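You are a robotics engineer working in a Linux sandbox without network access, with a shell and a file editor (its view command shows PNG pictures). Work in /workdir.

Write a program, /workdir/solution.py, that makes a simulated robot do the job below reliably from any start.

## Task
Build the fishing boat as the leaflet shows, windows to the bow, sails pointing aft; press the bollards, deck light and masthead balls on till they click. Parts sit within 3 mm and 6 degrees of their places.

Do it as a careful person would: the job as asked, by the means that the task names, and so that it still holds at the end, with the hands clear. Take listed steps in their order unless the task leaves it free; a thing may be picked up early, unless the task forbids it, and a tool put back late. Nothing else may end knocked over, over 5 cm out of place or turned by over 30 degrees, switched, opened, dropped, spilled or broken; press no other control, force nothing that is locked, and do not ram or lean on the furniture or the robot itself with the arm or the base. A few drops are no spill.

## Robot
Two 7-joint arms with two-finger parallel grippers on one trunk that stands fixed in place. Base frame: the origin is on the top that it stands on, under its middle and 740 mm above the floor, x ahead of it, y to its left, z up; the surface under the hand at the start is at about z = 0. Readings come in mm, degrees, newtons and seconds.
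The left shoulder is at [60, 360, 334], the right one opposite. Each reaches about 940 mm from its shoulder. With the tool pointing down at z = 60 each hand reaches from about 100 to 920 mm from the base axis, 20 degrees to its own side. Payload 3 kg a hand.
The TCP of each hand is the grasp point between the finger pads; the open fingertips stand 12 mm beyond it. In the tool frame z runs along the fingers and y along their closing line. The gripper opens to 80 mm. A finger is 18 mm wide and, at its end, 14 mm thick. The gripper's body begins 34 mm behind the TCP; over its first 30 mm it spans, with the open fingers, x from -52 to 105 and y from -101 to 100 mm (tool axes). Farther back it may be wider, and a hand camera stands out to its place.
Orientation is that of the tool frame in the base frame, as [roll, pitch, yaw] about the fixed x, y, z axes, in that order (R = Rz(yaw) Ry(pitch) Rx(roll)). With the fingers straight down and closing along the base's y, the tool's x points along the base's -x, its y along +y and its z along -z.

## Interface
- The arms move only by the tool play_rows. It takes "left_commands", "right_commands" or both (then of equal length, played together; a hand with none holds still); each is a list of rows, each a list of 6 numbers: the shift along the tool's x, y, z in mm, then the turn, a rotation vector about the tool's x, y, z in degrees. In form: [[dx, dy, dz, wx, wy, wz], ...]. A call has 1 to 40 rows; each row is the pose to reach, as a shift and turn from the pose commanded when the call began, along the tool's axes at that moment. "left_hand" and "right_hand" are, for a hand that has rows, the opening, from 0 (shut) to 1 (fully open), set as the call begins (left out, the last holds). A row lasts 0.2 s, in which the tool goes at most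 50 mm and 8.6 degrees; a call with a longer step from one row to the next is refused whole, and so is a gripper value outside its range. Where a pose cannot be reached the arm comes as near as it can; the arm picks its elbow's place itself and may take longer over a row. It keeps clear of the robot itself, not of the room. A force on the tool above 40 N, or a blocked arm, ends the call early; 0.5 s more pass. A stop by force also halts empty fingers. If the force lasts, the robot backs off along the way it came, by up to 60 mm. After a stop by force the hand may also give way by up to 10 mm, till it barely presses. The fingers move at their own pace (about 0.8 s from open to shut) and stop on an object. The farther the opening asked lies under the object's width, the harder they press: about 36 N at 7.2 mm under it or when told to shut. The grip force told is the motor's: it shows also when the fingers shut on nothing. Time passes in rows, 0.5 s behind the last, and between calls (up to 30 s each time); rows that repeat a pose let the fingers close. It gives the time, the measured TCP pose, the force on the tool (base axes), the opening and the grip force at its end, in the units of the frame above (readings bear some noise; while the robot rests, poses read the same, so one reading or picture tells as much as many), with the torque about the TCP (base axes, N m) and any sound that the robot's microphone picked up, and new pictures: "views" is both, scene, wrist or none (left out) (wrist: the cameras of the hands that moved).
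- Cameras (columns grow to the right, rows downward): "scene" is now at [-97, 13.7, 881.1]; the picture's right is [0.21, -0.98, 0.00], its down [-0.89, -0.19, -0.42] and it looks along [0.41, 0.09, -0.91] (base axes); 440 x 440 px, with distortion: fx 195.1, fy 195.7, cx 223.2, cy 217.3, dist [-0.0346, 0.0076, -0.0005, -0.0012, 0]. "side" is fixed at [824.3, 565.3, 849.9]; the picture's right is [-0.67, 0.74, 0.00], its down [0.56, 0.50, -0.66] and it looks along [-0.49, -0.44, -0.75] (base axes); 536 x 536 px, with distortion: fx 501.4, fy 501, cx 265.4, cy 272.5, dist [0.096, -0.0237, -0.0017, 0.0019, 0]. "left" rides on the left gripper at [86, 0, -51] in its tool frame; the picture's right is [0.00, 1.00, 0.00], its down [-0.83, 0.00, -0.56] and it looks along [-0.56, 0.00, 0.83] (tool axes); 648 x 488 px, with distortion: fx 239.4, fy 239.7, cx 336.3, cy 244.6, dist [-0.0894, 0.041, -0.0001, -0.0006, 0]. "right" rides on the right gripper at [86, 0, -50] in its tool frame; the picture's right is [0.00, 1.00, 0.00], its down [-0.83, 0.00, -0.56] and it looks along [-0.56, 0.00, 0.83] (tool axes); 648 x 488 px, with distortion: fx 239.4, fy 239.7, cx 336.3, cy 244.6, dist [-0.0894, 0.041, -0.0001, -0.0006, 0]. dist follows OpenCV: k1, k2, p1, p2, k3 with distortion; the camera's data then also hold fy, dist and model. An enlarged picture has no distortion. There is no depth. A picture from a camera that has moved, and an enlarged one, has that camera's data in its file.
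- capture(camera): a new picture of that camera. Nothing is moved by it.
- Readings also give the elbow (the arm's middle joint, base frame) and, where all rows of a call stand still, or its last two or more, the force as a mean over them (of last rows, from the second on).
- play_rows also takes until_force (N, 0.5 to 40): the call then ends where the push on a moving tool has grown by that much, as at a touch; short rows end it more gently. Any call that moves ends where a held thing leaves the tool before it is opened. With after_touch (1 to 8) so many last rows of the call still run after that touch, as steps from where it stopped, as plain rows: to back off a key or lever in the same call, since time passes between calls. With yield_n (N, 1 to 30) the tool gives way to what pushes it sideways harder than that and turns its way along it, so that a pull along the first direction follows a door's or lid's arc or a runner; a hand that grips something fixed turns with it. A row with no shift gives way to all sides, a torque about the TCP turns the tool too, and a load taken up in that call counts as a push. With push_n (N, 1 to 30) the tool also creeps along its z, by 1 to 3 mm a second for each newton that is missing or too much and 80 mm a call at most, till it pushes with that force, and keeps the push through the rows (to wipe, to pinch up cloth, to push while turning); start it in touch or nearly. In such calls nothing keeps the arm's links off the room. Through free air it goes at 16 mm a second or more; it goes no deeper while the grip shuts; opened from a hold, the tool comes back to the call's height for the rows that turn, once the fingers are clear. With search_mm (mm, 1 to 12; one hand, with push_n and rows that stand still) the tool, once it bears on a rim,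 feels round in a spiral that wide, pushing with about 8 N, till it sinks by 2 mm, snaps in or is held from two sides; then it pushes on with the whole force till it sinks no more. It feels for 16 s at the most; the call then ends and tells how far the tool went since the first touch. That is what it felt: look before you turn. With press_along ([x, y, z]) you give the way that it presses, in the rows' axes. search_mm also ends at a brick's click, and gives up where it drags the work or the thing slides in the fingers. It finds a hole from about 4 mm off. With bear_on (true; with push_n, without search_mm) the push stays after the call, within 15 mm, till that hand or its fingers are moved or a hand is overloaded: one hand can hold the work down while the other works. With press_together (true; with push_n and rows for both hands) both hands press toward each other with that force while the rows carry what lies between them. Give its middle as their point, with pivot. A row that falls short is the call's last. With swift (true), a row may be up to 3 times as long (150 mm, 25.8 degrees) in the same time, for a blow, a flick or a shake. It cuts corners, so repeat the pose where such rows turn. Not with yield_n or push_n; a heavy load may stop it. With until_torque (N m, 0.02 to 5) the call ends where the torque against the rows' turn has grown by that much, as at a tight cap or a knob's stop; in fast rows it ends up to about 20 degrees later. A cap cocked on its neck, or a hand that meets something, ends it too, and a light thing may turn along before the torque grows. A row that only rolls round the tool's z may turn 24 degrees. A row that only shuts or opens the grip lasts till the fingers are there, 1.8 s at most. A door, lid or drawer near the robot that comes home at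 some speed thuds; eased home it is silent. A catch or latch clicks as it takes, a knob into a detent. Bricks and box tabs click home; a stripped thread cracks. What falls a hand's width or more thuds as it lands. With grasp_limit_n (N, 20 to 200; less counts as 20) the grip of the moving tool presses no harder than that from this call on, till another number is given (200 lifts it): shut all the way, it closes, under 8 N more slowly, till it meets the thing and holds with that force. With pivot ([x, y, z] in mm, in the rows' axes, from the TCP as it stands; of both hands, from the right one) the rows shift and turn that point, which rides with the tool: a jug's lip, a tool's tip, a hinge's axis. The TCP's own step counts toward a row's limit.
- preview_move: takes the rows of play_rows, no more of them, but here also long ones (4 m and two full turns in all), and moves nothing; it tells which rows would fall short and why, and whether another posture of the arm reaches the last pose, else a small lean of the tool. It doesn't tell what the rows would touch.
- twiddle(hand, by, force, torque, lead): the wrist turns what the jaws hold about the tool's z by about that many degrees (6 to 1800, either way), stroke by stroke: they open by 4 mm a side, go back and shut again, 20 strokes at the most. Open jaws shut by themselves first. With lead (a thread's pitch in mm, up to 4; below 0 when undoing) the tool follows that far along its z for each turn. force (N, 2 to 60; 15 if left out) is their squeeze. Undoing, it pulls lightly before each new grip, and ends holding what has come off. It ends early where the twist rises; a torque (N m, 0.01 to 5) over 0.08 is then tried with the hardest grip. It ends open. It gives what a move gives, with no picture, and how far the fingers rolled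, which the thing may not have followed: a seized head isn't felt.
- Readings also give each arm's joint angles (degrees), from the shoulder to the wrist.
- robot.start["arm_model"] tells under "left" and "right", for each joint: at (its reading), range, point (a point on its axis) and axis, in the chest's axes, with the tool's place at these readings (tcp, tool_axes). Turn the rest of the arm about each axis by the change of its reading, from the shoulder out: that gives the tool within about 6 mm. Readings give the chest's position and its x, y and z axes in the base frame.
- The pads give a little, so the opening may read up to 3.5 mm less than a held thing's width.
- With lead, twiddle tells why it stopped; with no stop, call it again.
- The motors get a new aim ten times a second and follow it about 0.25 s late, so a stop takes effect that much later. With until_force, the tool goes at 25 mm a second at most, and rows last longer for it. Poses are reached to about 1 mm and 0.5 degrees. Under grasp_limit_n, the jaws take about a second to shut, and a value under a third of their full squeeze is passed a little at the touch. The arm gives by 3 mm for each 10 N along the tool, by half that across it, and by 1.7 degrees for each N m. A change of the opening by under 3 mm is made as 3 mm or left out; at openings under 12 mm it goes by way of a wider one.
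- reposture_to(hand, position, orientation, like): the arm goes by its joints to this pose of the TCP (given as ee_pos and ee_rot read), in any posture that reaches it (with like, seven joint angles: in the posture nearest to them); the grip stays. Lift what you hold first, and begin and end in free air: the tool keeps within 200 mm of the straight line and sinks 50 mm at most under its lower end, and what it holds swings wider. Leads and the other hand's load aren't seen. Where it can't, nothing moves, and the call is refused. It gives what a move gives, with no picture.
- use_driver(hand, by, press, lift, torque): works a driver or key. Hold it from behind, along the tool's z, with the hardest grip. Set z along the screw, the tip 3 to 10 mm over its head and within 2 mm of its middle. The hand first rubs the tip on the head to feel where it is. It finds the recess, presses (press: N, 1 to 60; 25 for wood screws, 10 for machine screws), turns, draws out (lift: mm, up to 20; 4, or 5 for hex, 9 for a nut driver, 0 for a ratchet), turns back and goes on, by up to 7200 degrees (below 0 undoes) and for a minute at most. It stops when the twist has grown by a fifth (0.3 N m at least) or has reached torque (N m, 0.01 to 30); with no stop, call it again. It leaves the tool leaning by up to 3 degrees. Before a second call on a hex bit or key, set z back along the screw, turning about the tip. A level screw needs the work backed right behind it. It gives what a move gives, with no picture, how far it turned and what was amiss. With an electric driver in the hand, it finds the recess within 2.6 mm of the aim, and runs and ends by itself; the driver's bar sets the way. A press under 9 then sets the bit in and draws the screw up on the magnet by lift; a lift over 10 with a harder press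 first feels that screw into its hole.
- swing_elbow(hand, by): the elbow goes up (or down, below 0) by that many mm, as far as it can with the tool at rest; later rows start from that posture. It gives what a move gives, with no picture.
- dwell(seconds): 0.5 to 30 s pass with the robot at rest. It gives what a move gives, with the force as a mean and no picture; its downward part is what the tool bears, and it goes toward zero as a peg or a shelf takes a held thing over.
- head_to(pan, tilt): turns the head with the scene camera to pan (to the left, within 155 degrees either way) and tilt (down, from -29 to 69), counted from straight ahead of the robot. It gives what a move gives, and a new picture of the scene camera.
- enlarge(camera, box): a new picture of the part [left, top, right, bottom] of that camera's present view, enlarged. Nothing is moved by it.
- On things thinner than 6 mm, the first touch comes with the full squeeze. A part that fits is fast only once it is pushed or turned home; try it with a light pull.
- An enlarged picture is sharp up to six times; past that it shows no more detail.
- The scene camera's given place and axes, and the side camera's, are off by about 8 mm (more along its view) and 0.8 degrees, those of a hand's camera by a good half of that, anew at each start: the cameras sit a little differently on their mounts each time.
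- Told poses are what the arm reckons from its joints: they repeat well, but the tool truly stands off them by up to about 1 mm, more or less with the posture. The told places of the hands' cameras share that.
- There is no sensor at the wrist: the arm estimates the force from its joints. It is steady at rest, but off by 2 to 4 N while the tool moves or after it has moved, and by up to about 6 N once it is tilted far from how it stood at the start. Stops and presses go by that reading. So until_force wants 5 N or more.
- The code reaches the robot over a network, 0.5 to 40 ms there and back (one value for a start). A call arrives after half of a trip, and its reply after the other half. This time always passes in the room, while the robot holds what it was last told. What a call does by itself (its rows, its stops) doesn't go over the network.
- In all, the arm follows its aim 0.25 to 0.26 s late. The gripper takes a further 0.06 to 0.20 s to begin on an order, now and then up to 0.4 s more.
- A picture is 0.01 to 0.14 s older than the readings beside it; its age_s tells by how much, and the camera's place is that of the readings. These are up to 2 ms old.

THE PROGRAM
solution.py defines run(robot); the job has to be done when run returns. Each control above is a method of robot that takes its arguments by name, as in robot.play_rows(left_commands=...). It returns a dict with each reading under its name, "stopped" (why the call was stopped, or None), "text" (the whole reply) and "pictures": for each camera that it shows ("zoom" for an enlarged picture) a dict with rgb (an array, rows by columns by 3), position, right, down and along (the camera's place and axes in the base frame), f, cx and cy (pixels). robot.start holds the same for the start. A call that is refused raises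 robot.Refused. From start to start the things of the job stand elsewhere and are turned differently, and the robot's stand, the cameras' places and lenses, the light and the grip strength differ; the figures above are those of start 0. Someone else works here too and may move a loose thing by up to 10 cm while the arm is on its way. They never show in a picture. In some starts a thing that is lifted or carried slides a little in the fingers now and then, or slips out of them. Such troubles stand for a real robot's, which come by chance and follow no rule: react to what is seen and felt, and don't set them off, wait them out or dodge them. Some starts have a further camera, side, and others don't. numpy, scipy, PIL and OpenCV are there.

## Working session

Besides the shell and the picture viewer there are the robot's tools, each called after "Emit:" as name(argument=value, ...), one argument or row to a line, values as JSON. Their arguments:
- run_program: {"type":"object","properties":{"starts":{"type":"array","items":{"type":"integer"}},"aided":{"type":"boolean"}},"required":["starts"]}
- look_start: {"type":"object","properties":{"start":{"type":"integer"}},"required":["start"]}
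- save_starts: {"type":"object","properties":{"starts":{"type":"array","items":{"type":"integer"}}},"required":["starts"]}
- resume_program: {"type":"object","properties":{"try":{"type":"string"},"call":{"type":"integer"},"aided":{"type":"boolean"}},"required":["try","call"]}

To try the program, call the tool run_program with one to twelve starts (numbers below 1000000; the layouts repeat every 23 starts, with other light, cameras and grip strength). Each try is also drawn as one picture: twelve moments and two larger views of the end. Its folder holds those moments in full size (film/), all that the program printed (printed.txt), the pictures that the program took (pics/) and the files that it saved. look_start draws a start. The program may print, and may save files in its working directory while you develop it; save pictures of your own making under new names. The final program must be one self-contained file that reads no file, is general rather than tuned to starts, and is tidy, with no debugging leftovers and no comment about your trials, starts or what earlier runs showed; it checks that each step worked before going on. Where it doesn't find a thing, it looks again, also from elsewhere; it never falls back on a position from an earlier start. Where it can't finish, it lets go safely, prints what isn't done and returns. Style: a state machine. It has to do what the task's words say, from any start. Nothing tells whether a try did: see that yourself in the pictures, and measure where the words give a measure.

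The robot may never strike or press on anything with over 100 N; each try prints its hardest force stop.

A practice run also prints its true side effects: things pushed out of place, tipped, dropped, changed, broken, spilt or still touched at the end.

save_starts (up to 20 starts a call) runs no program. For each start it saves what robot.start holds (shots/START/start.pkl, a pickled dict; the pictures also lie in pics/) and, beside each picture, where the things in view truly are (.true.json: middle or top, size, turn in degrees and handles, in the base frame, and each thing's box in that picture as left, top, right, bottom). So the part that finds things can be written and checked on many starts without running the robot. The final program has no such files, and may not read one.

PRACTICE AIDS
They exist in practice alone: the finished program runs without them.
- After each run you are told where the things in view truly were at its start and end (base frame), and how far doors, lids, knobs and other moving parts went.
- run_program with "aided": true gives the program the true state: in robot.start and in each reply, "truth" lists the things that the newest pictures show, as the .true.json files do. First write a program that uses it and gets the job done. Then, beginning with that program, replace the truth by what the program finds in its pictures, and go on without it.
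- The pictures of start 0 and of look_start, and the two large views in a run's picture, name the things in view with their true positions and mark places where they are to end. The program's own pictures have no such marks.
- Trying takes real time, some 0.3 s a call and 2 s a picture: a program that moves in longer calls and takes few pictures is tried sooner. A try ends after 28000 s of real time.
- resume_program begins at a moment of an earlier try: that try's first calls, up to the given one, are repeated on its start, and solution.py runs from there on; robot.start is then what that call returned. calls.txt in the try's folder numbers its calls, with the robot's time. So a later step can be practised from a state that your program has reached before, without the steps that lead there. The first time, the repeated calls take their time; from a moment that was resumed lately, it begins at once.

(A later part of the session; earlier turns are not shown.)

View /workdir/v/a.png

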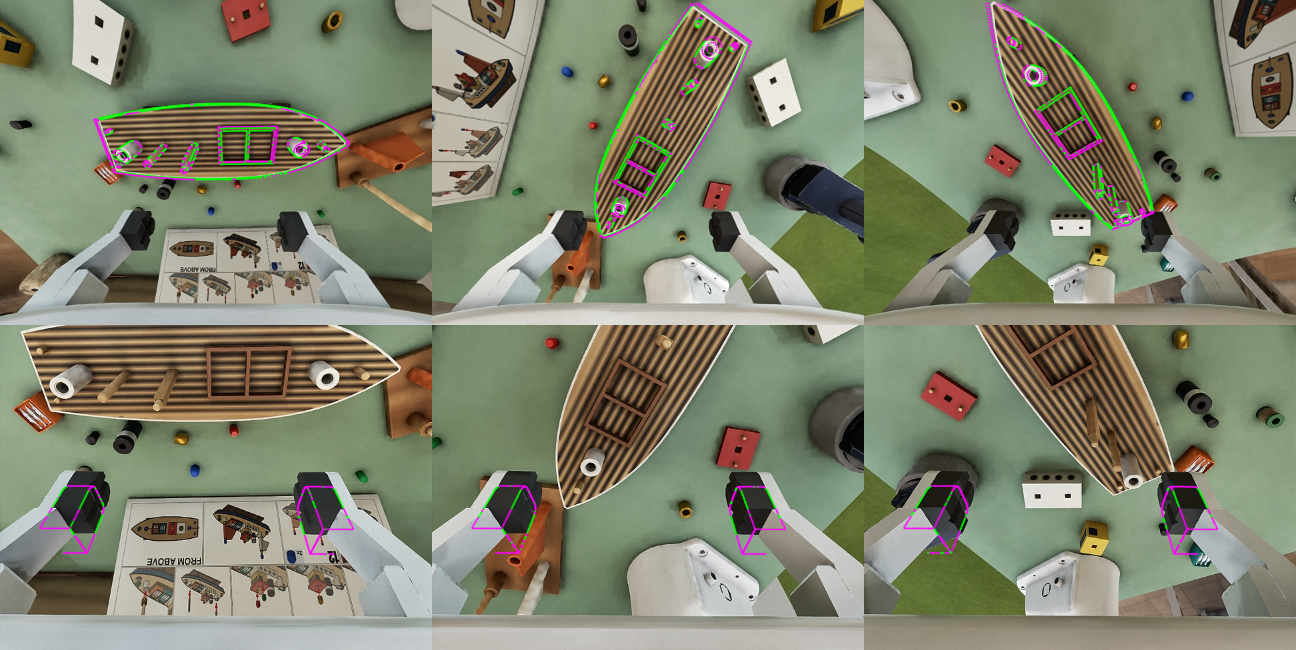

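```bash
cd /workdir && sed -n 1,245p src/c_vision.py | sed -n '95,245p'
```

```text
        """Which base-frame points lie in the picture, hidden neither by the robot nor by those screens."""
        shown = self.frames(points, 3)
        shown[shown] = ~screened(self.eye, points[shown], [*self.robot, *screens], margin)
        return shown

    def sample(self, image, points):
        """An image's values at base-frame points; a point outside the picture gets that of the border."""
        pixels = np.clip(self.project(points).round(), 0, self.size - 1).astype(int)
        return image[pixels[..., 1], pixels[..., 0]]

    def contrast(self, pixels, normals, blur):
        """How sharply the colour changes across the given lines, less how much it changes along them."""
        if blur not in self._tensors:
            tones = cv2.GaussianBlur(np.log(self.rgb.astype(np.float32) + 40), (0, 0), blur)
            gx, gy = (cv2.Sobel(tones, cv2.CV_32F, *d, scale=blur / 8) for d in ((1, 0), (0, 1)))
            self._tensors[blur] = np.dstack([(gx * gx).sum(2), (gx * gy).sum(2), (gy * gy).sum(2)])
        t = cv2.remap(self._tensors[blur], pixels.astype(np.float32), None, cv2.INTER_LINEAR)
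        nx, ny = normals[:, :1], normals[:, 1:]
        across = t[..., 0] * nx * nx + 2 * t[..., 1] * nx * ny + t[..., 2] * ny * ny
        return np.sqrt(np.maximum(across - 2 * (t[..., 0] + t[..., 2] - across), 0))


class Sight:
    """The visible edge points of a shape in one view. `relative` is the shape's pose in the camera's axes."""

    def __init__(self, view, shape, relative, limit=1200):
        eye = inverse(relative)[:3, 3]
        chosen = shape.outline(eye)
        seen = carry(relative, shape.points[chosen])
        chosen = chosen[(seen[:, 2] > 20) & view.within(view.pixels(seen), 4)]
        chosen = chosen[::1 + len(chosen) // limit]
        chosen = chosen[~shape.hides(eye, shape.points[chosen])]
        placed = carry(view.pose @ relative, shape.points[chosen])
        self.view = view
        self.chosen = chosen[~screened(view.eye, placed, view.robot + view.screens, 0.4)]
        self.points = shape.points[self.chosen]
        self.pixels = self.at(relative)
        along = unit(view.pixels(carry(relative, self.points + 0.1 * shape.tangents[self.chosen])) - self.pixels)
        self.normals = along[:, ::-1] * [1, -1]

    def at(self, relative):
        return self.view.pixels(carry(relative, self.points))

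    def edges(self, width):
        """For each point: how far along its normal the best edge lies, and how clear that edge is (0 to 1)."""
        offsets = span(width + 1, 0.5)
        probes = self.pixels[:, None] + offsets[:, None] * self.normals[:, None]
        strength = self.view.contrast(probes, self.normals, 1.0)
        left, mid, right = strength[:, :-2], strength[:, 1:-1], strength[:, 2:]
        clear = mid ** 2 / (mid ** 2 + FAINT_EDGE ** 2) * ((mid > left) & (mid >= right))
        best = np.argmax(clear * np.sqrt(np.sqrt(mid)) * np.exp(-(offsets[1:-1] / width) ** 2), 1)
        left, mid, right, clear = (a[np.arange(len(best)), best] for a in (left, mid, right, clear))
        between = np.clip(0.25 * (left - right) / np.minimum(left - 2 * mid + right, -1e-9), -0.5, 0.5)
        return offsets[1:-1][best] + between, clear


def sweep(view, shape, colours, poses, reach, allowed=None):
    """Slides each pose over the table to where its silhouette has the colours and its surroundings have not.

    allowed(points) tells which points count. Returns (score, pose) for each, the best first. A score of 1 is a perfect match.
    """
    cell = min(shape.radius / 22, (shape.high - shape.low).min() / 6)
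    middle = carry(poses[0], shape.middle)

    def cast(points):
        """Along the rays to the level of the middle, in cells from it."""
        rays = points.reshape(-1, 3) - view.eye
        return (view.eye + rays * (middle[2] - view.eye[2]) / np.minimum(rays[:, 2:], -1) - middle)[:, :2] / cell

    half = min(int(max(np.abs(cast(carry(pose, shape.corners))).max() for pose in poses)) + 6, 120)
    far = math.ceil(reach / cell)
    steps = span(half + far, 1) * cell
    points = middle + grid(steps, steps, [0.0])
    coloured = view.sample(view.mask(*colours), points) & (allowed(points) if allowed else True)
    coloured[coloured] = view.shows(points[coloured], view.screens)
    image = coloured.reshape(len(steps), -1)
    found = []
    for pose in poses:
        inside = np.zeros((2 * half + 1, 2 * half + 1), np.uint8)
        for rings in shape.solids:
            corners = np.round(8 * (cast(carry(pose, rings))[:, ::-1] + half)).astype(np.int32)
            cv2.fillConvexPoly(inside, cv2.convexHull(corners), 1, shift=3)
        around = cv2.dilate(inside, cv2.getStructuringElement(cv2.MORPH_ELLIPSE, (9, 9))) - inside
        template = inside / max(inside.sum(), 1) - around / max(around.sum(), 1)
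        scores = cv2.matchTemplate(image.astype(np.float32), template.astype(np.float32), cv2.TM_CCORR)
        best = np.array(np.unravel_index(scores.argmax(), scores.shape))
        found.append((float(scores.max()), shifted(pose, [*((best - far) * cell), 0])))
    return sorted(found, key=lambda match: -match[0])


def search(view, shape, poses, shifts, odds=1.0):
    """The pose, out of `poses` each moved by each of `shifts`, whose edges match the picture best.

    odds: by how much to weigh the match of each pose (rows) and shift (columns).
    """
    scores, to_camera = np.zeros((len(poses), len(shifts))), inverse(view.pose)
    for k, pose in enumerate(poses):
        sight = Sight(view, shape, to_camera @ pose, 400)
        if len(sight.points) >= 10:
            probes = view.pixels(carry(to_camera @ pose, sight.points)[:, None] + shifts @ to_camera[:3, :3].T)
            strength = view.contrast(probes, sight.normals, 2.0)
            scores[k] = (strength / (strength + 3 * FAINT_EDGE)).sum(0) / (len(sight.points) + 10)
    best, shift = np.unravel_index(np.argmax((scores + 1e-6) * odds), scores.shape)
    return shifted(poses[best], shifts[shift]) if scores.any() else poses[len(poses) // 2]


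def fit(pairs, relatives, spread, widths=(8, 5, 3, 2, 2), start=None):
    """Adjusts parameters until shapes lie on the pictures' edges.

    pairs: (view, shape); relatives(x): each shape's pose in its camera's axes; spread: how far from zero each
    parameter is expected. Returns the parameters and the share of edge points that were found in place.
    """
    spread = np.asarray(spread, float)
    x = np.zeros(len(spread)) if start is None else np.array(start, float)
    share = 0.0
    for width in widths:
        sights = [Sight(view, shape, relative) for (view, shape), relative in zip(pairs, relatives(x))]
        used = [k for k, sight in enumerate(sights) if len(sight.points)]
        if sum(len(sight.points) for sight in sights) < 12:
            return x, 0.0
        offset, clear = (np.concatenate(c) for c in zip(*(sights[k].edges(width) for k in used)))

        def moved(y):
            poses = relatives(y)
            return np.concatenate([np.sum((sights[k].at(poses[k]) - sights[k].pixels) * sights[k].normals, 1)
                                   for k in used])

        slope = np.stack([moved(x + step) / 0.01 for step in 0.01 * np.eye(len(x))], 1)
        change = np.zeros(len(x))
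        for _ in range(5):
            miss = offset - slope @ change
            weight = 0.05 * clear / (1 + (miss / (0.4 * width)) ** 2) ** 2
            change = np.linalg.solve((slope.T * weight) @ slope + np.diag(spread ** -2),
                                     (slope.T * weight) @ offset - x / spread ** 2)
        x = x + change
        share = float(np.mean((np.abs(offset - slope @ change) < 1.3) * clear))
    return x, share


def refine(views, shape, pose, spread, widths=(8, 5, 3, 2, 2), about=(0, 0, 0)):
    """Fits a shape's pose to the views; spread: shift along, and turn about, the base axes at `about`."""
    pivot = frame(carry(pose, about))

    def moved(x):
        return pivot @ nudge(x) @ inverse(pivot) @ pose

    x, share = fit([(view, shape) for view in views],
                   lambda y: [inverse(view.pose) @ moved(y) for view in views],
                   np.maximum(spread, 1e-3), widths)
    return moved(x), share
```

```bash
cd /workdir && cat > dev/c2.py <<'E'
exec(open('/workdir/dev/ev.py').read())
_fit=fit; SH=[]
def fit(pairs,f,spread,widths,*a):
    r=_fit(pairs,f,spread,widths,*a)
    if len(spread)==1: SH.append(r[1])
    return r
for run in runs(*A):
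    out=[]
    for name in ('right','left'):
        ev=[e for e in looks(run) if e['state']=='calibrate' and e['by']==name and 'scan' not in e['caller']]
        for k in range(0,min(len(ev),18),6):
            vs=[]
            for e in ev[k:k+6]: b,h,v=stage(e); vs.append(v)
            SH.clear(); r=calibrate(h,b.world.hull.pose,vs[0::2],vs[1::2]); n=len(vs)//2
            out.append('%s %.2f %.2f %s'%(name[0],min(SH[:n]),np.median(SH[n:]),'FAIL' if r is None else h.correction[:3,3].round().astype(int)))
    _print(run,' | '.join(out),flush=True); builder.cache_clear(); calls_of.cache_clear(); looks.cache_clear()
E
python3 - <<'E'
import sys; sys.path.insert(0,'dev')
from ed import *
sub('src/i_scout.py','grid(span(10, 2), span(10, 2), span(8, 4)))','grid(span(10, 2), span(10, 2), span(16, 4)))')
sub('src/i_scout.py','shifts = grid(span(5, 0.4), span(5, 0.4), [0.0]) @ view.pose[:3, :3].T','shifts = grid(span(10, 0.4), span(10, 0.4), [0.0]) @ view.pose[:3, :3].T')
E
python3 build.py dev/tail.py dev/opt.py; (timeout 550 python3 dev/c2.py 30 > v/c30.txt &) ; timeout 550 python3 dev/c2.py 29; sleep 5; cat v/c30.txt
```

```text
29_0 r 0.77 0.81 [ 1  0 -4] | l 0.73 0.80 [-6  3 -1]
29_1 r 0.76 0.78 [-4  1  1] | l 0.77 0.76 [ 6  9 10]
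29_11 r 0.74 0.74 [ 1 -5  5] | l 0.74 0.78 [ 4  0 -3]
29_2 r 0.63 0.76 [ 1 -1 -9] | l 0.77 0.77 [ 5 -2  3]
29_21 r 0.76 0.78 [-3  5 -6] | l 0.61 0.74 [ 6  3 -2]
29_3 r 0.68 0.79 [-2  1  0] | l 0.74 0.74 [-2  1 10]
29_4 r 0.81 0.71 [4 5 7] | l 0.60 0.74 [ 5 -1  8]
29_5 r 0.74 0.74 [ 4 -1  6] | l 0.77 0.80 [-3  0 -4]
29_6 r 0.76 0.76 [ 4 -1  2] | l 0.71 0.76 [2 9 7]
29_7 r 0.69 0.79 [-2  3 -4] | l 0.76 0.73 [ 5 -1  5]
29_8 r 0.73 0.73 [3 2 7] | l 0.78 0.78 [ 2  2 -4]
29_9 r 0.73 0.80 [-3  1 -2] | l 0.71 0.79 [ 0  3 -5]
30_10 r 0.77 0.78 [ 7 -1  2] | l 0.72 0.80 [4 2 0]
30_12 r 0.58 0.70 [ 2  1 -3] | l 0.78 0.77 [4 2 0]
30_13 r 0.64 0.71 [ 0 -8  0] | l 0.74 0.80 [-1  2  1]
30_14 r 0.77 0.72 [6 2 1] | r 0.30 0.11 FAIL | r 0.25 0.15 FAIL | l 0.75 0.73 [ 6  5 15]
30_15 r 0.74 0.77 [4 2 0] | l 0.78 0.81 [-1  2 -7]
30_16 r 0.73 0.79 [-3  4 -9] | l 0.60 0.70 [4 3 5]
30_17 r 0.71 0.76 [  0   4 -10] | l 0.82 0.77 [-6  4  5]
30_18 r 0.81 0.79 [ 0  1 -7] | l 0.75 0.81 [ 3 -2  7]
30_19 r 0.71 0.75 [ 0 -1  7] | l 0.68 0.78 [7 1 9]
30_20 r 0.77 0.77 [3 5 1] | l 0.77 0.79 [ 0  2 -3]
30_22 r 0.73 0.73 [2 5 4] | l 0.70 0.77 [-1  0 -1]
30_3 r 0.68 0.79 [-2  1  0] | l 0.73 0.75 [-2  1 10]
```

```bash
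cd /workdir && sed -i "s/\[:6\]$/[int(A[1]):int(A[1])+6]/" dev/c1.py && cat >> dev/c1.py <<'E'
for view in vs[0::2]:
    matches = sweep(view, HULL.shape, HULL.colours, [hull @ frame(yaw=yaw) for yaw in span(6, 2)], 40)
    pose = search(view, HULL.shape, [matches[0][1] @ frame(yaw=yaw) for yaw in span(2, 1)], grid(span(10, 2), span(10, 2), span(16, 4)))
    p,s=refine([view], HULL.shape, pose, (5, 5, 5, 1, 1, 2))
    _print('%.2f'%matches[0][0],pp(matches[0][1]),pp(pose),pp(p),'%.2f'%s)
E
python3 dev/c1.py 30_14 6
```

```text
[ 11.  -25.   24.3  -4.7  -1.   -1.2  10.6  -0.9  -0.4  -0.    0.   -1.   -0.3  -0.   -0.3  -0.3]
share 0.30 share 0.30 share 0.33 share 0.09 share 0.11 share 0.11 share 0.27 share 0.07 share 0.20 None
0.78 (279.22 52.38 -0.00 | yaw 93.6 lean 0.0) (277.22 62.38 -16.00 | yaw 93.6 lean 0.0) (277.05 61.78 -15.37 | yaw 93.1 lean 0.2) 0.44
0.85 (288.49 80.21 -0.00 | yaw 89.6 lean 0.0) (284.49 78.21 -0.00 | yaw 90.6 lean 0.0) (284.48 77.71 0.82 | yaw 90.9 lean 0.1) 0.87
0.79 (279.22 70.93 -0.00 | yaw 91.6 lean 0.0) (275.22 80.93 -0.00 | yaw 91.6 lean 0.0) (274.79 81.95 0.52 | yaw 90.9 lean 0.1) 0.82
```

View /workdir/v/a.png

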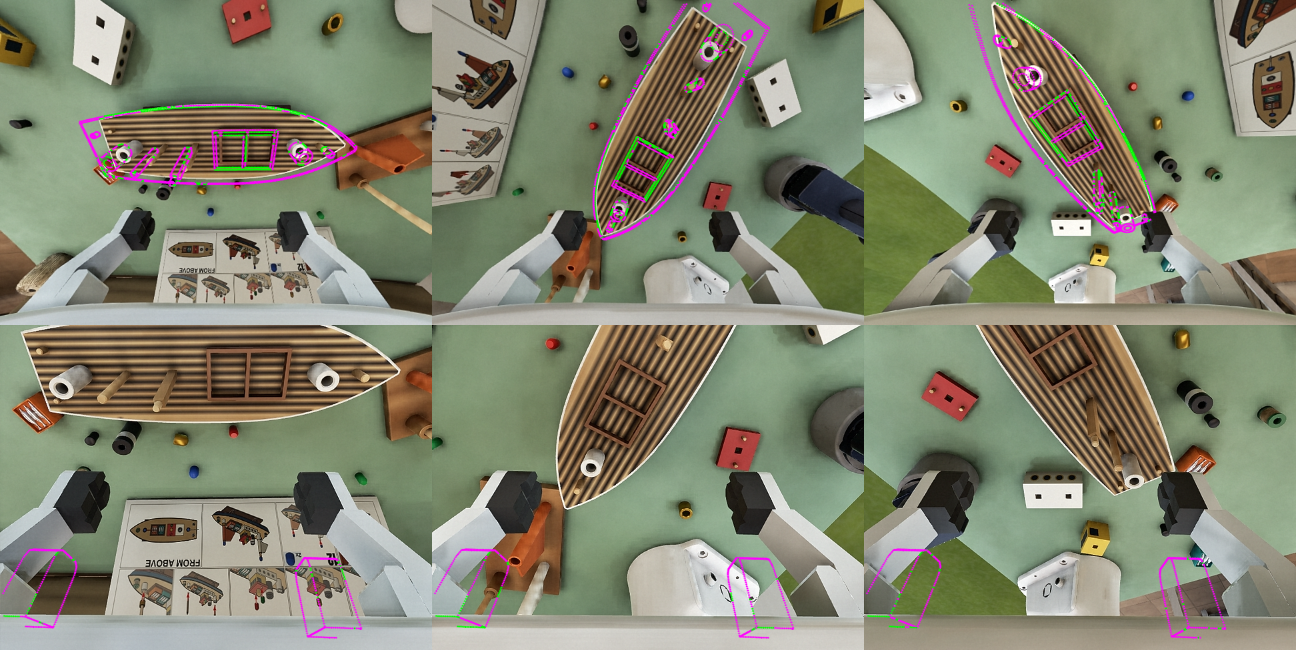

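```bash
cd /workdir && python3 - <<'E'
import sys; sys.path.insert(0,'dev')
from ed import *
sub('src/i_scout.py','''        matches = sweep(view, HULL.shape, HULL.colours, [hull @ frame(yaw=yaw) for yaw in span(6, 2)], 40)
        pose = search(view, HULL.shape, [matches[0][1] @ frame(yaw=yaw) for yaw in span(2, 1)],
                      grid(span(10, 2), span(10, 2), span(16, 4)))
''','''        pose = search(view, HULL.shape, [hull @ frame(yaw=yaw) for yaw in span(3, 1)],
                      grid(span(36, 2), span(36, 2), span(12, 6)))
''')
E
python3 build.py dev/tail.py dev/opt.py; (timeout 550 python3 dev/c2.py 30 > v/c30.txt &) ; time timeout 550 python3 dev/c2.py 29 | awk '{print $1,$3,$4,"|",$0}' | sed 's/\[[^]]*\]//g' | cut -d'|' -f2- | tr '\n' ';'; sleep 15; sed 's/\[[^]]*\]//g' v/c30.txt | tr '\n' ';'; sed -n 1,60p src/c_vision.py
```

```text
 29_0 r 0.77 0.81  | l 0.73 0.80 ; 29_1 r 0.76 0.78  | l 0.77 0.76 ; 29_11 r 0.74 0.74  | l 0.74 0.78 ; 29_2 r 0.64 0.76  | l 0.77 0.77 ; 29_21 r 0.76 0.78  | l 0.60 0.74 ; 29_3 r 0.68 0.79  | l 0.74 0.74 ; 29_4 r 0.81 0.71  | l 0.60 0.74 ; 29_5 r 0.74 0.74  | l 0.76 0.80 ; 29_6 r 0.76 0.76  | l 0.71 0.76 ; 29_7 r 0.69 0.79  | l 0.76 0.74 ; 29_8 r 0.73 0.73  | l 0.78 0.78 ; 29_9 r 0.73 0.80  | l 0.71 0.79 ;30_10 r 0.77 0.78  | l 0.72 0.80 ;30_12 r 0.58 0.70  | l 0.78 0.77 ;30_13 r 0.64 0.71  | l 0.74 0.80 ;30_14 r 0.77 0.72  | r 0.75 0.73  | r 0.76 0.73  | l 0.75 0.73 ;30_15 r 0.74 0.77  | l 0.78 0.81 ;30_16 r 0.72 0.79  | l 0.60 0.70 ;30_17 r 0.68 0.76  | l 0.82 0.77 ;30_18 r 0.81 0.79  | l 0.75 0.80 ;30_19 r 0.71 0.75  | l 0.68 0.78 ;30_20 r 0.77 0.77  | l 0.77 0.79 ;30_22 r 0.73 0.73  | l 0.70 0.77 ;30_3 r 0.68 0.79  | l 0.74 0.75 ;# ---------------------------------------------------------------- fitting shapes to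 pictures

FAINT_EDGE = 0.02
TABLE_GREEN = np.array([108.0, 126.0, 100.0])
# Ranges of hue (degrees), saturation and brightness, in a picture balanced so that the table has the colour above.
PALETTE = {
    "table": [(58, 142, 0.08, 0.37, 0.12, 0.8)],
    "red": [(345, 11, 0.45, 1, 0.12, 1)],
    "orange": [(11, 29, 0.55, 1, 0.12, 1)],
    "gold": [(31, 60, 0.5, 1, 0.1, 1)],
    "wood": [(12, 50, 0.25, 1, 0.08, 1)],
    "moss": [(106, 145, 0.3, 1, 0.06, 0.55)],
    "green": [(112, 145, 0.42, 1, 0.1, 1)],
    "teal": [(150, 195, 0.35, 1, 0.06, 1)],
    "blue": [(200, 250, 0.4, 1, 0.08, 1)],
    "white": [(160, 58, 0, 0.36, 0.3, 1), (0, 359.9, 0, 0.08, 0.3, 1)],
    "black": [(0, 359.9, 0, 1, 0, 0.11), (160, 58, 0, 0.3, 0, 0.38), (0, 359.9, 0, 0.1, 0, 0.38)],
}


class View:
    """One picture with its camera. `told` is the camera's pose as reported, `pose` as calibrated."""

    def __init__(self, picture, correction=np.eye(4)):
        self.rgb = np.ascontiguousarray(picture["rgb"])
        self.size = np.array(self.rgb.shape[1::-1])
        axes = np.array([picture["right"], picture["down"], picture["along"]], float).T
        self.told = frame(picture["position"], rotation=Rotation.from_matrix(axes).as_matrix())
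        self.pose = self.told @ correction
        self.focal = np.array([picture["f"], picture.get("fy", picture["f"])], float)
        self.centre = np.array([picture["cx"], picture["cy"]], float) - 0.5
        self.dist = np.array(picture.get("dist", np.zeros(5)), float)
        self.robot = []         # (shape, pose) of the robot's own parts, which hide things
        self.screens = []       # the same for the things that may stand in front of a shape being fitted
        self.tool = None        # the pose of the hand that carries the camera
        self.green = TABLE_GREEN
        self._hsv, self._masks, self._tensors = None, {}, {}

    def balance(self, green):
        """Takes the picture's colour cast from the table, whose colour in it is about `green`."""
        some = self.rgb[::3, ::3].reshape(-1, 3)
        alike = some[np.ptp(np.log((some + 1.0) / green), axis=1) < 0.1]
        self.green = np.median(alike, 0) if len(alike) > 0.1 * len(some) else green
        even = cv2.GaussianBlur(self.rgb, (0, 0), 0.7) * (TABLE_GREEN / self.green / 255)
        self._hsv, self._masks = cv2.cvtColor(even.astype(np.float32), cv2.COLOR_RGB2HSV), {}
        return self

    def mask(self, *colours):
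        """Which pixels have one of these colours."""
        hue, saturation, brightness = self._hsv[..., 0], self._hsv[..., 1], np.minimum(self._hsv[..., 2], 1)
        for colour in set(colours) - set(self._masks):
            self._masks[colour] = np.any([
                ((hue - first) % 360 <= (last - first) % 360) & (saturation >= pale) & (saturation <= rich)
                & (brightness >= dark) & (brightness <= light)
                for first, last, pale, rich, dark, light in PALETTE[colour]], 0)
        return np.any([self._masks[colour] for colour in colours], 0)

    @property
    def eye(self):
        return self.pose[:3, 3]
real	1m50.115s
user	1m39.515s
sys	0m8.603s
```

```bash
cd /workdir && cat dev/replay.py | head -50; cat > dev/c3.py <<'E'
exec(open('/workdir/dev/ev.py').read())
for run in runs(*A):
    C=calls_of(run); c=next((c for c in C if c[1]=='enlarge' and c[2].get('camera')=='scene'),None)
    if not c or not C[0][3].get('truth'): continue
    b=Builder(Fake(run)); W=b.world
    r=[x[3] for x in C if x[0]<c[0] and isinstance(x[3],dict) and 'left_ee_pos' in x[3]][-1]
    for h in b.hands.values(): h.note(r)
    v=b.scout.head_view(with_pics(run,c[0],c[3])['pictures']['zoom'])
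    got=[]; _s=G.setdefault('_settle',settle)
    def settle(*a,**k):
        r=_s(*a,**k); got.append(r); return r
    ok=b.scout.find_furniture(v)
    masts=[t['centre'] for t in C[0][3]['truth'] if t['name']=='mast']
    err=max(min(np.linalg.norm(W.parts[s].pose[:2,3]-m[:2]) for s in (FORE_MAST,AFT_MAST)) for m in masts) if ok and masts else -1
    _print(run,'%.0f'%err,'%.2f/%.2f'%(got[-1].cover,got[-1].share),end=' | ',flush=True); calls_of.cache_clear()
E
python3 - <<'E'
import sys; sys.path.insert(0,'dev')
from ed import *
sub('src/i_scout.py','''            view.screens = [(other.shape, other.pose) for other in known]
''','''            view.screens = [(other.shape, other.pose) for other in known + world.fixtures]
''')
E
python3 build.py dev/tail.py dev/opt.py; timeout 500 python3 dev/c3.py 29 30
```

```text
import sys,pickle,glob
sys.path.insert(0,'/workdir')
import build, cv2
from mont import mont
exec(compile(build.text(['/workdir/dev/tail.py']),'/workdir/dev/_all.py','exec')); open('/workdir/dev/_all.py','w').write(build.text(['/workdir/dev/tail.py']))
exec('def draw'+open('/workdir/dev/lib.py').read().split('def draw')[1])
def rundir(n):
    a,b=(str(n).split('_')+['*'])[:2]
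    return glob.glob(f'/workdir/runs/{int(a):03d}_start{b}')[0]
@functools.cache
def picmap(n):
    files=sorted((f for f in glob.glob(rundir(n)+'/pics/*.png')),key=lambda f:int(f.split('/')[-1].split('_')[0]))
    first=[f for f in files if f.split('/')[-1].startswith('000_')]; files=[f for f in files if f not in first]
    ks=[c[0] for c in calls_of(n)[1:] if isinstance(c[3],dict) and c[3]['pictures']]
    return dict(zip(ks[::-1],files[::-1])) if len(files)>=len(ks) else dict(zip(ks,files))
def calls_of(n):
    f=open(rundir(n)+'/calls.pkl','rb'); out=[]
    while True:
        try: out.append(pickle.load(f))
        except EOFError: return out
def first_pic(n,c):
    import os
    f=f'{rundir(n)}/pics/000_{c}.png'
    return f if os.path.exists(f) else f'/workdir/shots/{rundir(n).split("start")[-1]}/pics/000_{c}.png'
def with_pics(n,k,r):
    r=dict(r); r['pictures']={c:dict(p,rgb=cv2.imread(picmap(n)[k] if k else first_pic(n,c))[:,:,::-1].copy()) for c,p in r['pictures'].items()}; return r
class End(BaseException): pass
class Fake:
    offline=1
    class Refused(Exception): pass
    def __init__(s,n,upto=10**9):
        s.run=n; s.c=calls_of(n); s.i=0; s.start=with_pics(n,0,s.c[0][3]); s.upto=upto
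    def __getattr__(s,name):
        def call(**k):
            s.i+=1
            if s.i>=len(s.c) or s.c[s.i][0]>s.upto: raise End('end of record')
            n,nm,kk,r=s.c[s.i]
            if nm!=name: raise End(f'diverged at {n}: {name} instead of {nm}')
            if isinstance(r,str): raise s.Refused(r)
            return with_pics(s.run,n,r)
        return call
def replay(n,upto=10**9):
    try: run(Fake(n,upto))
    except End as e: print(e)
    return B
if __name__=='__main__': replay(sys.argv[1],*map(int,sys.argv[2:]))
29_0 9 0.87/0.76 | 29_1 8 0.89/0.77 | 29_11 15 0.80/0.64 | 29_2 16 0.84/0.71 | 29_21 11 0.88/0.63 | 29_3 17 0.67/0.58 | 29_4 19 0.85/0.74 | 29_5 25 0.85/0.59 | 29_6 22 0.86/0.81 | 29_7 11 0.83/0.63 | 29_8 17 0.87/0.60 | 29_9 20 0.83/0.68 | 30_10 11 0.88/0.73 | 30_12 8 0.89/0.70 | 30_13 18 0.87/0.72 | 30_14 7 0.80/0.78 | 30_15 27 0.84/0.67 | 30_16 6 0.88/0.69 | 30_17 8 0.68/0.63 | 30_18 9 0.82/0.63 | 30_19 8 0.85/0.69 | 30_20 8 0.87/0.64 | 30_22 12 0.84/0.69 | 30_3 17 0.67/0.58 | 
```

```bash
cd /workdir && bash dev/seg.sh 30_14 588 604 | cut -c1-200 | head -24; python3 dev/tt.py 30_14 586 749 mast; grep -n -i -E "STOPPED|passed its limit" runs/030_start20/log.txt | cut -c1-330
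```

```text
[588] r rows7 [ 0.4 0.3 -74.3 0 0. 0 ] uf=14 -> [363.0, 345.8, 202.7] F [0.1, 0.5, -0.9] w 9.8 35.2
[588] == carry fore mast t=735
[589] FORCED DROP fore mast (294.60 222.55 114.21 | yaw 59.8 lean 0.2)
[590] r rows3 [0. 0 0. 0 0. 0.] right_hand=0.21 -> [294.4, 223.1, 229.5] F [1.2, -0.4, -0.1] w 16.8 0.1
[591] r rows1 [0. 0 0. 0 0. 0.] right_hand=0 -> [294.4, 223.1, 229.4] F [1.1, -0.4, -0.2] w 0 27.7
[591] BLOCKED a part slipped out of the right hand
[591] == recover fore mast t=739
[591] == search fore mast t=739
[591] next_target: [280. 200. 0.] missing ['fore mast']
[594] measure_fitted: 1 cover 0.65 share 0.18 off [-0.02, 0.01, -0.01] [0, 0, 0]
[595] identify: [339.1 277. 12. ] r41
[596] identify: [324.8 276.7 12. ] r23
[596] == search fore mast t=741
[596] == plan fore mast t=741
[596] transfer: NONE
[596] transfer: ASIDE fore mast right cost 29.9 (pick 18.0 place 11.8) w10/23 grip [-10. 0 109.7][0, -1, 0, -3, 0, 0] tilt 87 slant 4/3 q [64. 54. 1. 72. 3. 58. 11.] -> [ 23. 
[596] transfer: left cost 2.7 (pick 0.9 place 1.1) w10/22 grip [ -8.6 0 112. ] tilt 90 slant 0/90 q [ 52. 42. -2. 94. 2. 44. -101.] -> [ 27. 24. 0 123. 16. 122. 8.] z 174 idle
[596] == approach fore mast t=741
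[597] STOPPED reposture_to stopped (right hand): the force on the tool passed its limit at 68 N (the readings are from after the stop); the commanded pose is now the measured 
[597] BLOCKED the right arm stopped on its way: stopped (right hand): the force on the tool passed its limit at 68 N (the readings are from after the stop); the commanded pose
[597] == recover fore mast t=746
[597] == search fore mast t=746
[597] == plan fore mast t=746
[597] transfer: NONE
30_14 628 mast [197, 350, 53] y117 t120 | 629 mast [194, 345, 11] y99 t96 | 654 mast [204, 347, 71] y64 t127 | 655 mast [257, 305, 149] y15 t141 | 656 mast [530, 185, 236] y43 t152 | 657 mast [645, 56, 351] y71 t131 | 657 mast [307, 485, 82] y-68 t0 | 658 mast [561, -112, 380] y124 t125 | 659 mast [454, -178, 70] y164 t127 | 661 mast [460, -174, 82] y153 t108 | 663 mast [461, -175, 19] y158 t103 | 664 mast [460, -175, 12] y170 t97 | 665 mast [460, -174, 5] y-180 t90 | 665 mast [307, 485, 82] y-68 t0
233:   [130] l rows7 [2.5 0.  9.5 0.  0.  0. ] until_force=7 -> [246.4, 126.4, 77.8] F [-0.3, -0.1, 2.6] w 13.6 29.0 stopped in row 7 (left hand): the force on the tool changed by as much as was asked; the commanded pose now lies on the row's line, as far along as the tool got
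241:   [138] l rows1 [ 0.2 -0.2  1.4  0.   0.   0. ]  -> [247.0, 126.0, 75.9] F [-1.5, 2.1, 10.2] w 13.4 29.3 stopped in row 1 (left hand): the force on the tool passed its limit at 60 N (the readings are from after the stop); the commanded pose is now the measured one
333:   [211] r rows6 [ 0.3 -0.   8.  -0.3  0.2 -0. ] until_force=6 -> [429.9, 10.3, 24.2] F [1.2, -0.1, 2.5] w 31.5 29.0 stopped in row 6 (right hand): the force on the tool changed by as much as was asked; the commanded pose now lies on the row's line, as far along as the tool got
431:   [295] l rows5 [-0.  -0.   7.3  0.   0.   0. ] until_force=7 -> [263.5, 51.5, 156.3] F [-0.1, 1.8, 0.5] w 25.1 28.5 stopped in row 5 (left hand): the force on the tool changed by as much as was asked; the commanded pose now lies on the row's line, as far along as the tool got
533:   [378] r rows6 [-8.9  0.  -0.   0.   0.   0. ] until_force=7 -> [265.6, 3.1, 147.9] F [-0.5, -2.9, 0.8] w 15.0 28.3 stopped in row 6 (right hand): the force on the tool changed by as much as was asked; the commanded pose now lies on the row's line, as far along as the tool got
755:   [550] r rows25 [-25.    0.3  92.9   0.    0.    0. ] until_force=7 -> [247.5, -139.5, 188.3] F [2.1, -2.1, 1.5] w 15.2 28.7 stopped in row 25 (right hand): the force on the tool changed by as much as was asked; the commanded pose now lies on the row's line, as far along as the tool got
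863:   [636] r rows8 [-7.3 -0.   8.8  0.   0.   0. ] until_force=7 -> [250.0, -135.1, 211.3] F [1.2, -0.8, 3.4] w 14.1 28.6 stopped in row 8 (right hand): the force on the tool changed by as much as was asked; the commanded pose now lies on the row's line, as far along as the tool got
```

```bash
cd /workdir && bash dev/seg.sh 30_20 129 143 | cut -c1-140; grep "\[597\]" runs/030_start14/log.txt | head -2 | cut -c1-420; cat > dev/c4.py <<'E'
exec(open('/workdir/dev/ev.py').read())
run=A[0]; ims=[]
for k in A[1:]:
    e=at(run,int(k)); b,h,v=stage(e)
    im=draw(v,[(p.shape,p.pose) for p in b.world.parts.values() if p.pose is not None and p.parent is None],1); im=cv2.resize(im,(486,366)); cv2.putText(im,k,(3,14),0,.5,(255,255,0),1); ims.append(im)
sheet(ims,3 if len(ims)>4 else 2)
E
python3 dev/c4.py 30_14 593 595 596 600
```

```text
[129] measure_grip: [0, 0, 0.1, 0, 0, 0] share 0.49 0.49 part (244.59 127.81 73.29 | yaw 145.0 lean 0.2)
[129] == press starboard bollard t=168
[130] l rows7 [2.5 0 9.5 0 0. 0 ] uf=7 -> [246.4, 126.4, 77.8] F [-0.3, -0.1, 2.6] w 13.6 29.0 stopped in row 7 (left hand): the force on th
[131] l rows1 [0.6 0 1.3 0 0. 0 ] -> [246.6, 126.2, 77.8] F [-0.8, 0.9, 5.0] w 13.6 29.3
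[132] l rows1 [ 0.5 0 1.3 0 0. 0 ] -> [246.8, 126.0, 77.5] F [-2.9, 4.6, 15.0] w 13.6 28.7
[133] l rows1 [-0.5 0 -1.9 0 0. 0 ] -> [246.8, 126.0, 77.6] F [-1.2, 2.4, 6.2] w 13.6 29.1
[134] measure_grip: [0, 0.1, 0, 0, 0, 0] share 0.48 0.48 part (245.40 127.11 63.73 | yaw 145.0 lean 0.2)
[135] l rows1 [ 0.3 -0.2 1.4 0 0. 0 ] -> [246.8, 126.0, 77.5] F [-2.3, 3.7, 10.4] w 13.6 28.8
[136] l rows1 [ 0.1 -0.3 1.4 0 0. 0 ] -> [246.8, 126.0, 77.5] F [-1.0, 1.8, 14.1] w 13.6 29.5
[137] l rows1 [ 0.4 -0.1 1.3 0 0. 0 ] -> [246.5, 126.0, 76.5] F [-1.8, 3.0, 18.2] w 13.6 29.5
[138] l rows1 [ 0.2 -0.2 1.4 0 0. 0 ] -> [247.0, 126.0, 75.9] F [-1.5, 2.1, 10.2] w 13.4 29.3 stopped in row 1 (left hand): the force on the
[139] l rows1 [ 0.3 -0.1 1.4 0 0. 0 ] -> [247.0, 126.0, 76.0] F [-0.9, 2.1, 5.8] w 13.4 28.6
[140] l rows1 [ 0.4 -0.2 1.3 0 0. 0 ] -> [247.0, 126.0, 75.9] F [-3.5, 5.1, 16.2] w 13.4 29.3
[141] l rows1 [-0.2 -0.3 1.5 0 0. 0 ] -> [247.0, 126.0, 75.9] F [-5.5, 3.3, 20.5] w 13.4 29.3
[142] l rows1 [-0.3 0.1 1.5 0 0. 0 ] -> [247.0, 126.0, 75.9] F [-5.0, 7.0, 30.6] w 13.4 29.0
[143] l rows1 [-1.8 0 -7.1 0 0. 0 ] -> [246.4, 126.6, 77.0] F [1.7, -1.8, -2.0] w 13.4 28.6
   [597] STOPPED reposture_to stopped (right hand): the force on the tool passed its limit at 68 N (the readings are from after the stop); the commanded pose is now the measured one
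[597] BLOCKED the right arm stopped on its way: stopped (right hand): the force on the tool passed its limit at 68 N (the readings are from after the stop); the commanded pose is now the measured oneTraceback (most recent call last):
  File "/workdir/dev/c4.py", line 4, in <module>
    e=at(run,int(k)); b,h,v=stage(e)
  File "<string>", line 14, in at
StopIteration
```

```bash
cd /workdir && python3 - <<'E'
import sys; sys.argv=['x']
exec(open('/workdir/dev/ev.py').read())
_print([(e['call'],e['by'][0],e['caller'][-3]) for e in looks('30_14') if 590<e['call']<632])
for c in calls_of('30_14'):
    if c[0] in (592,597): _print(c[0],c[1],{k:np.round(v).tolist() if k!='hand' else v for k,v in c[2].items()},c[3]['right_ee_pos'],c[3]['right_ee_rot'],c[3]['right_grip_width'])
_print([c[3].get('heard') for c in calls_of('30_20') if 130<c[0]<144 and isinstance(c[3],dict)])
E
python3 dev/c4.py 30_14 594 595 596 2>&1 | tail -1
```

```text
[(593, 'r', 'scan'), (594, 'r', 'look_at_pegs'), (595, 'r', 'w'), (596, 'r', 'w'), (601, 'r', 'scan'), (602, 'r', 'w'), (604, 'r', 'scan'), (605, 'r', 'look_at_pegs'), (606, 'r', 'w'), (607, 'r', 'w'), (613, 'r', 'scan'), (614, 'r', 'find_again'), (617, 'r', 'scan'), (618, 'r', 'find_again'), (621, 'r', 'scan'), (622, 'r', 'find_again'), (624, 'r', 'take'), (626, 'r', 'take')]
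592 reposture_to {'hand': 'right', 'position': [282.0, 203.0, 269.0], 'orientation': [-180.0, -18.0, -120.0], 'like': [68.0, 24.0, -0.0, 92.0, 2.0, 82.0, 7.0]} [281.9, 203.1, 269.2] [180.0, -18.1, -120.0] 0.0
597 reposture_to {'hand': 'right', 'position': [369.0, 315.0, 90.0], 'orientation': [177.0, -3.0, -128.0], 'like': [64.0, 54.0, 1.0, 72.0, 3.0, 58.0, 11.0]} [349.1, 294.9, 137.3] [178.0, -8.5, -126.1] 0.0
[None, None, None, None, None, None, None, None, None, None, None, None, None]
```

```bash
cd /workdir && python3 dev/c4.py 30_14 593 595 596 604 606 622 2>&1 | tail -1; bash dev/seg.sh 30_20 144 165 "==|heard|snap|fitted" | cut -c1-140 | head
```

```text
[144] == let_go starboard bollard t=179
[146] == check starboard bollard t=182
[147] measure_fitted: 1 cover 0.85 share 0.65 off [-0.04, -0.36, 0.61] [0.1, 0, 0]
[147] == push_home starboard bollard t=182
[164] r rows1 [0.1 0.4 1.4 0 0. 0 ] -> [244.4, 128.1, 92.3] F [0, -4.0, 21.3] w 0 21.1 heard: snap
```

View /workdir/v/a.png

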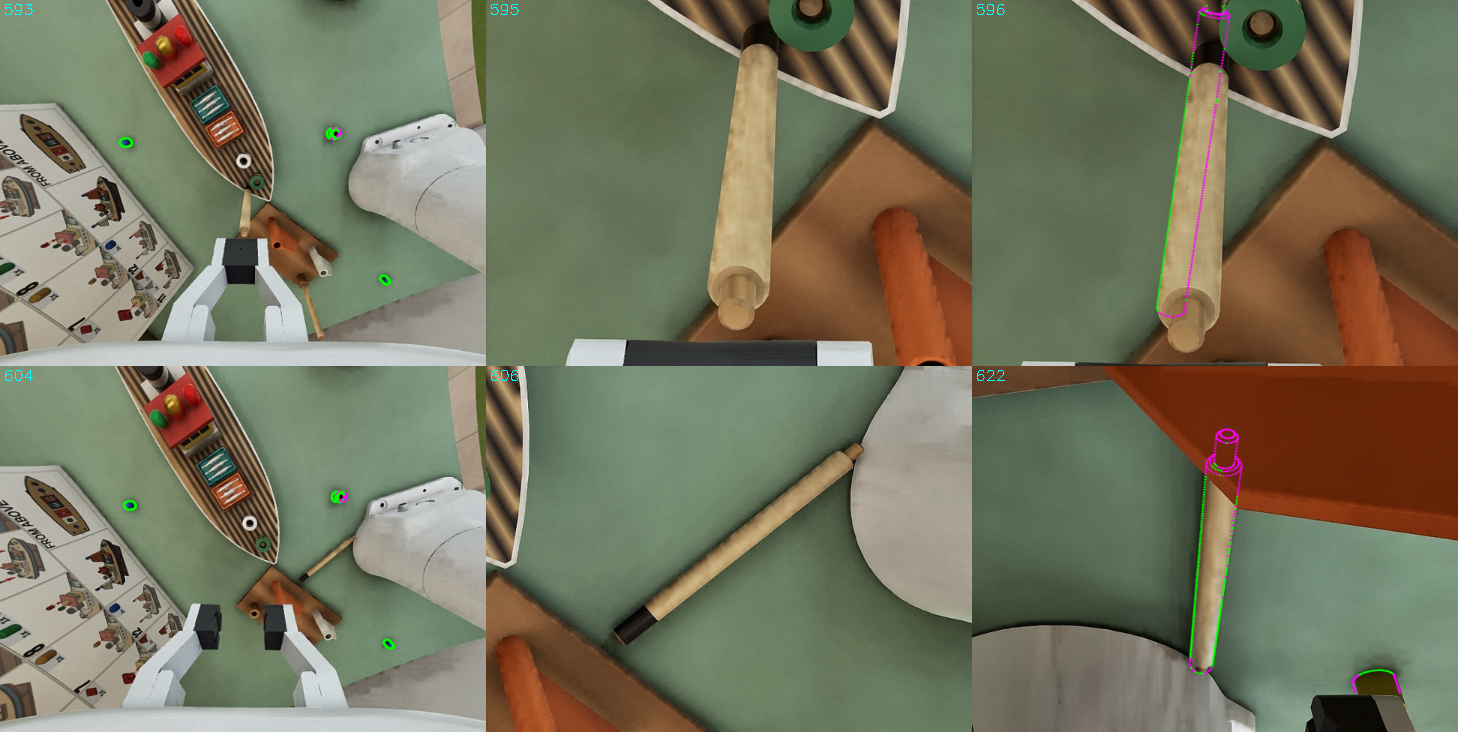

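```bash
cd /workdir && cat > dev/c4.py <<'E'
# c4.py RUN call... : looks with the loose parts drawn as believed at the NEXT look (i.e. after this one was used)
exec(open('/workdir/dev/ev.py').read())
ims=[]
for k in A:
    if '_' in k: run=k; continue
    L=looks(run); i=next(i for i,e in enumerate(L) if e['call']>=int(k)); e=L[i]; b,h,v=stage(e); restore(b.world,L[min(i+1,len(L)-1)])
    im=draw(v,[(p.shape,p.pose) for p in b.world.parts.values() if p.pose is not None and p.parent is None],1); im=cv2.resize(im,(400,300)); cv2.putText(im,f"{run} {e['call']} {e['caller'][-3]}",(3,14),0,.5,(255,255,0),1); ims.append(im)
sheet(ims,3 if len(ims)>4 else 2)
E
grep -E "^\[(296|43[2-9]|44[0-9]|46[0-9])\].*(examine|find_again)" runs/030_start13/log.txt | cut -c1-130 | head -16; python3 dev/c4.py 30_13 296 432 437 441 463 467
```

```text
[296]   examine: cabin roof (478.84 -192.56 15.00 | yaw 91.2 lean 180.0) cover 0.87 share 0.78 0.1s
[296]   examine: red side lamp (500.72 -175.54 -0.00 | yaw 0.0 lean 0.0) cover 0.42 share 0.29 0.0s
[432]   examine: deck light (357.18 370.73 8.00 | yaw 27.8 lean 90.0) cover 0.72 share 0.36 0.1s
[432]   examine: mast collar (366.09 378.98 9.60 | yaw -81.7 lean 90.0) cover 0.81 share 0.64 0.1s
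[438]   examine: mast collar (368.33 364.42 9.60 | yaw -81.3 lean 90.0) cover 0.70 share 0.65 0.2s
[438]   find_again: (368.33 364.42 9.60 | yaw -81.3 lean 90.0) 0.2s
[442]   examine: mast collar (366.34 379.77 9.60 | yaw -101.0 lean 90.0) cover 0.71 share 0.65 0.1s
[442]   find_again: (366.34 379.77 9.60 | yaw -101.0 lean 90.0) 0.2s
[446]   examine: mast collar (366.42 379.69 9.60 | yaw -83.9 lean 90.0) cover 0.71 share 0.65 0.1s
[446]   find_again: (366.42 379.69 9.60 | yaw -83.9 lean 90.0) 0.2s
[463]   examine: mast collar (452.36 142.84 9.60 | yaw -116.7 lean 90.0) cover 0.81 share 0.64 0.2s
[463]   find_again: (452.36 142.84 9.60 | yaw -116.7 lean 90.0) 0.2s
[467]   examine: mast collar (465.86 134.88 9.60 | yaw -31.2 lean 90.0) cover 0.86 share 0.65 0.2s
[467]   find_again: (465.86 134.88 9.60 | yaw -31.2 lean 90.0) 0.2s
```

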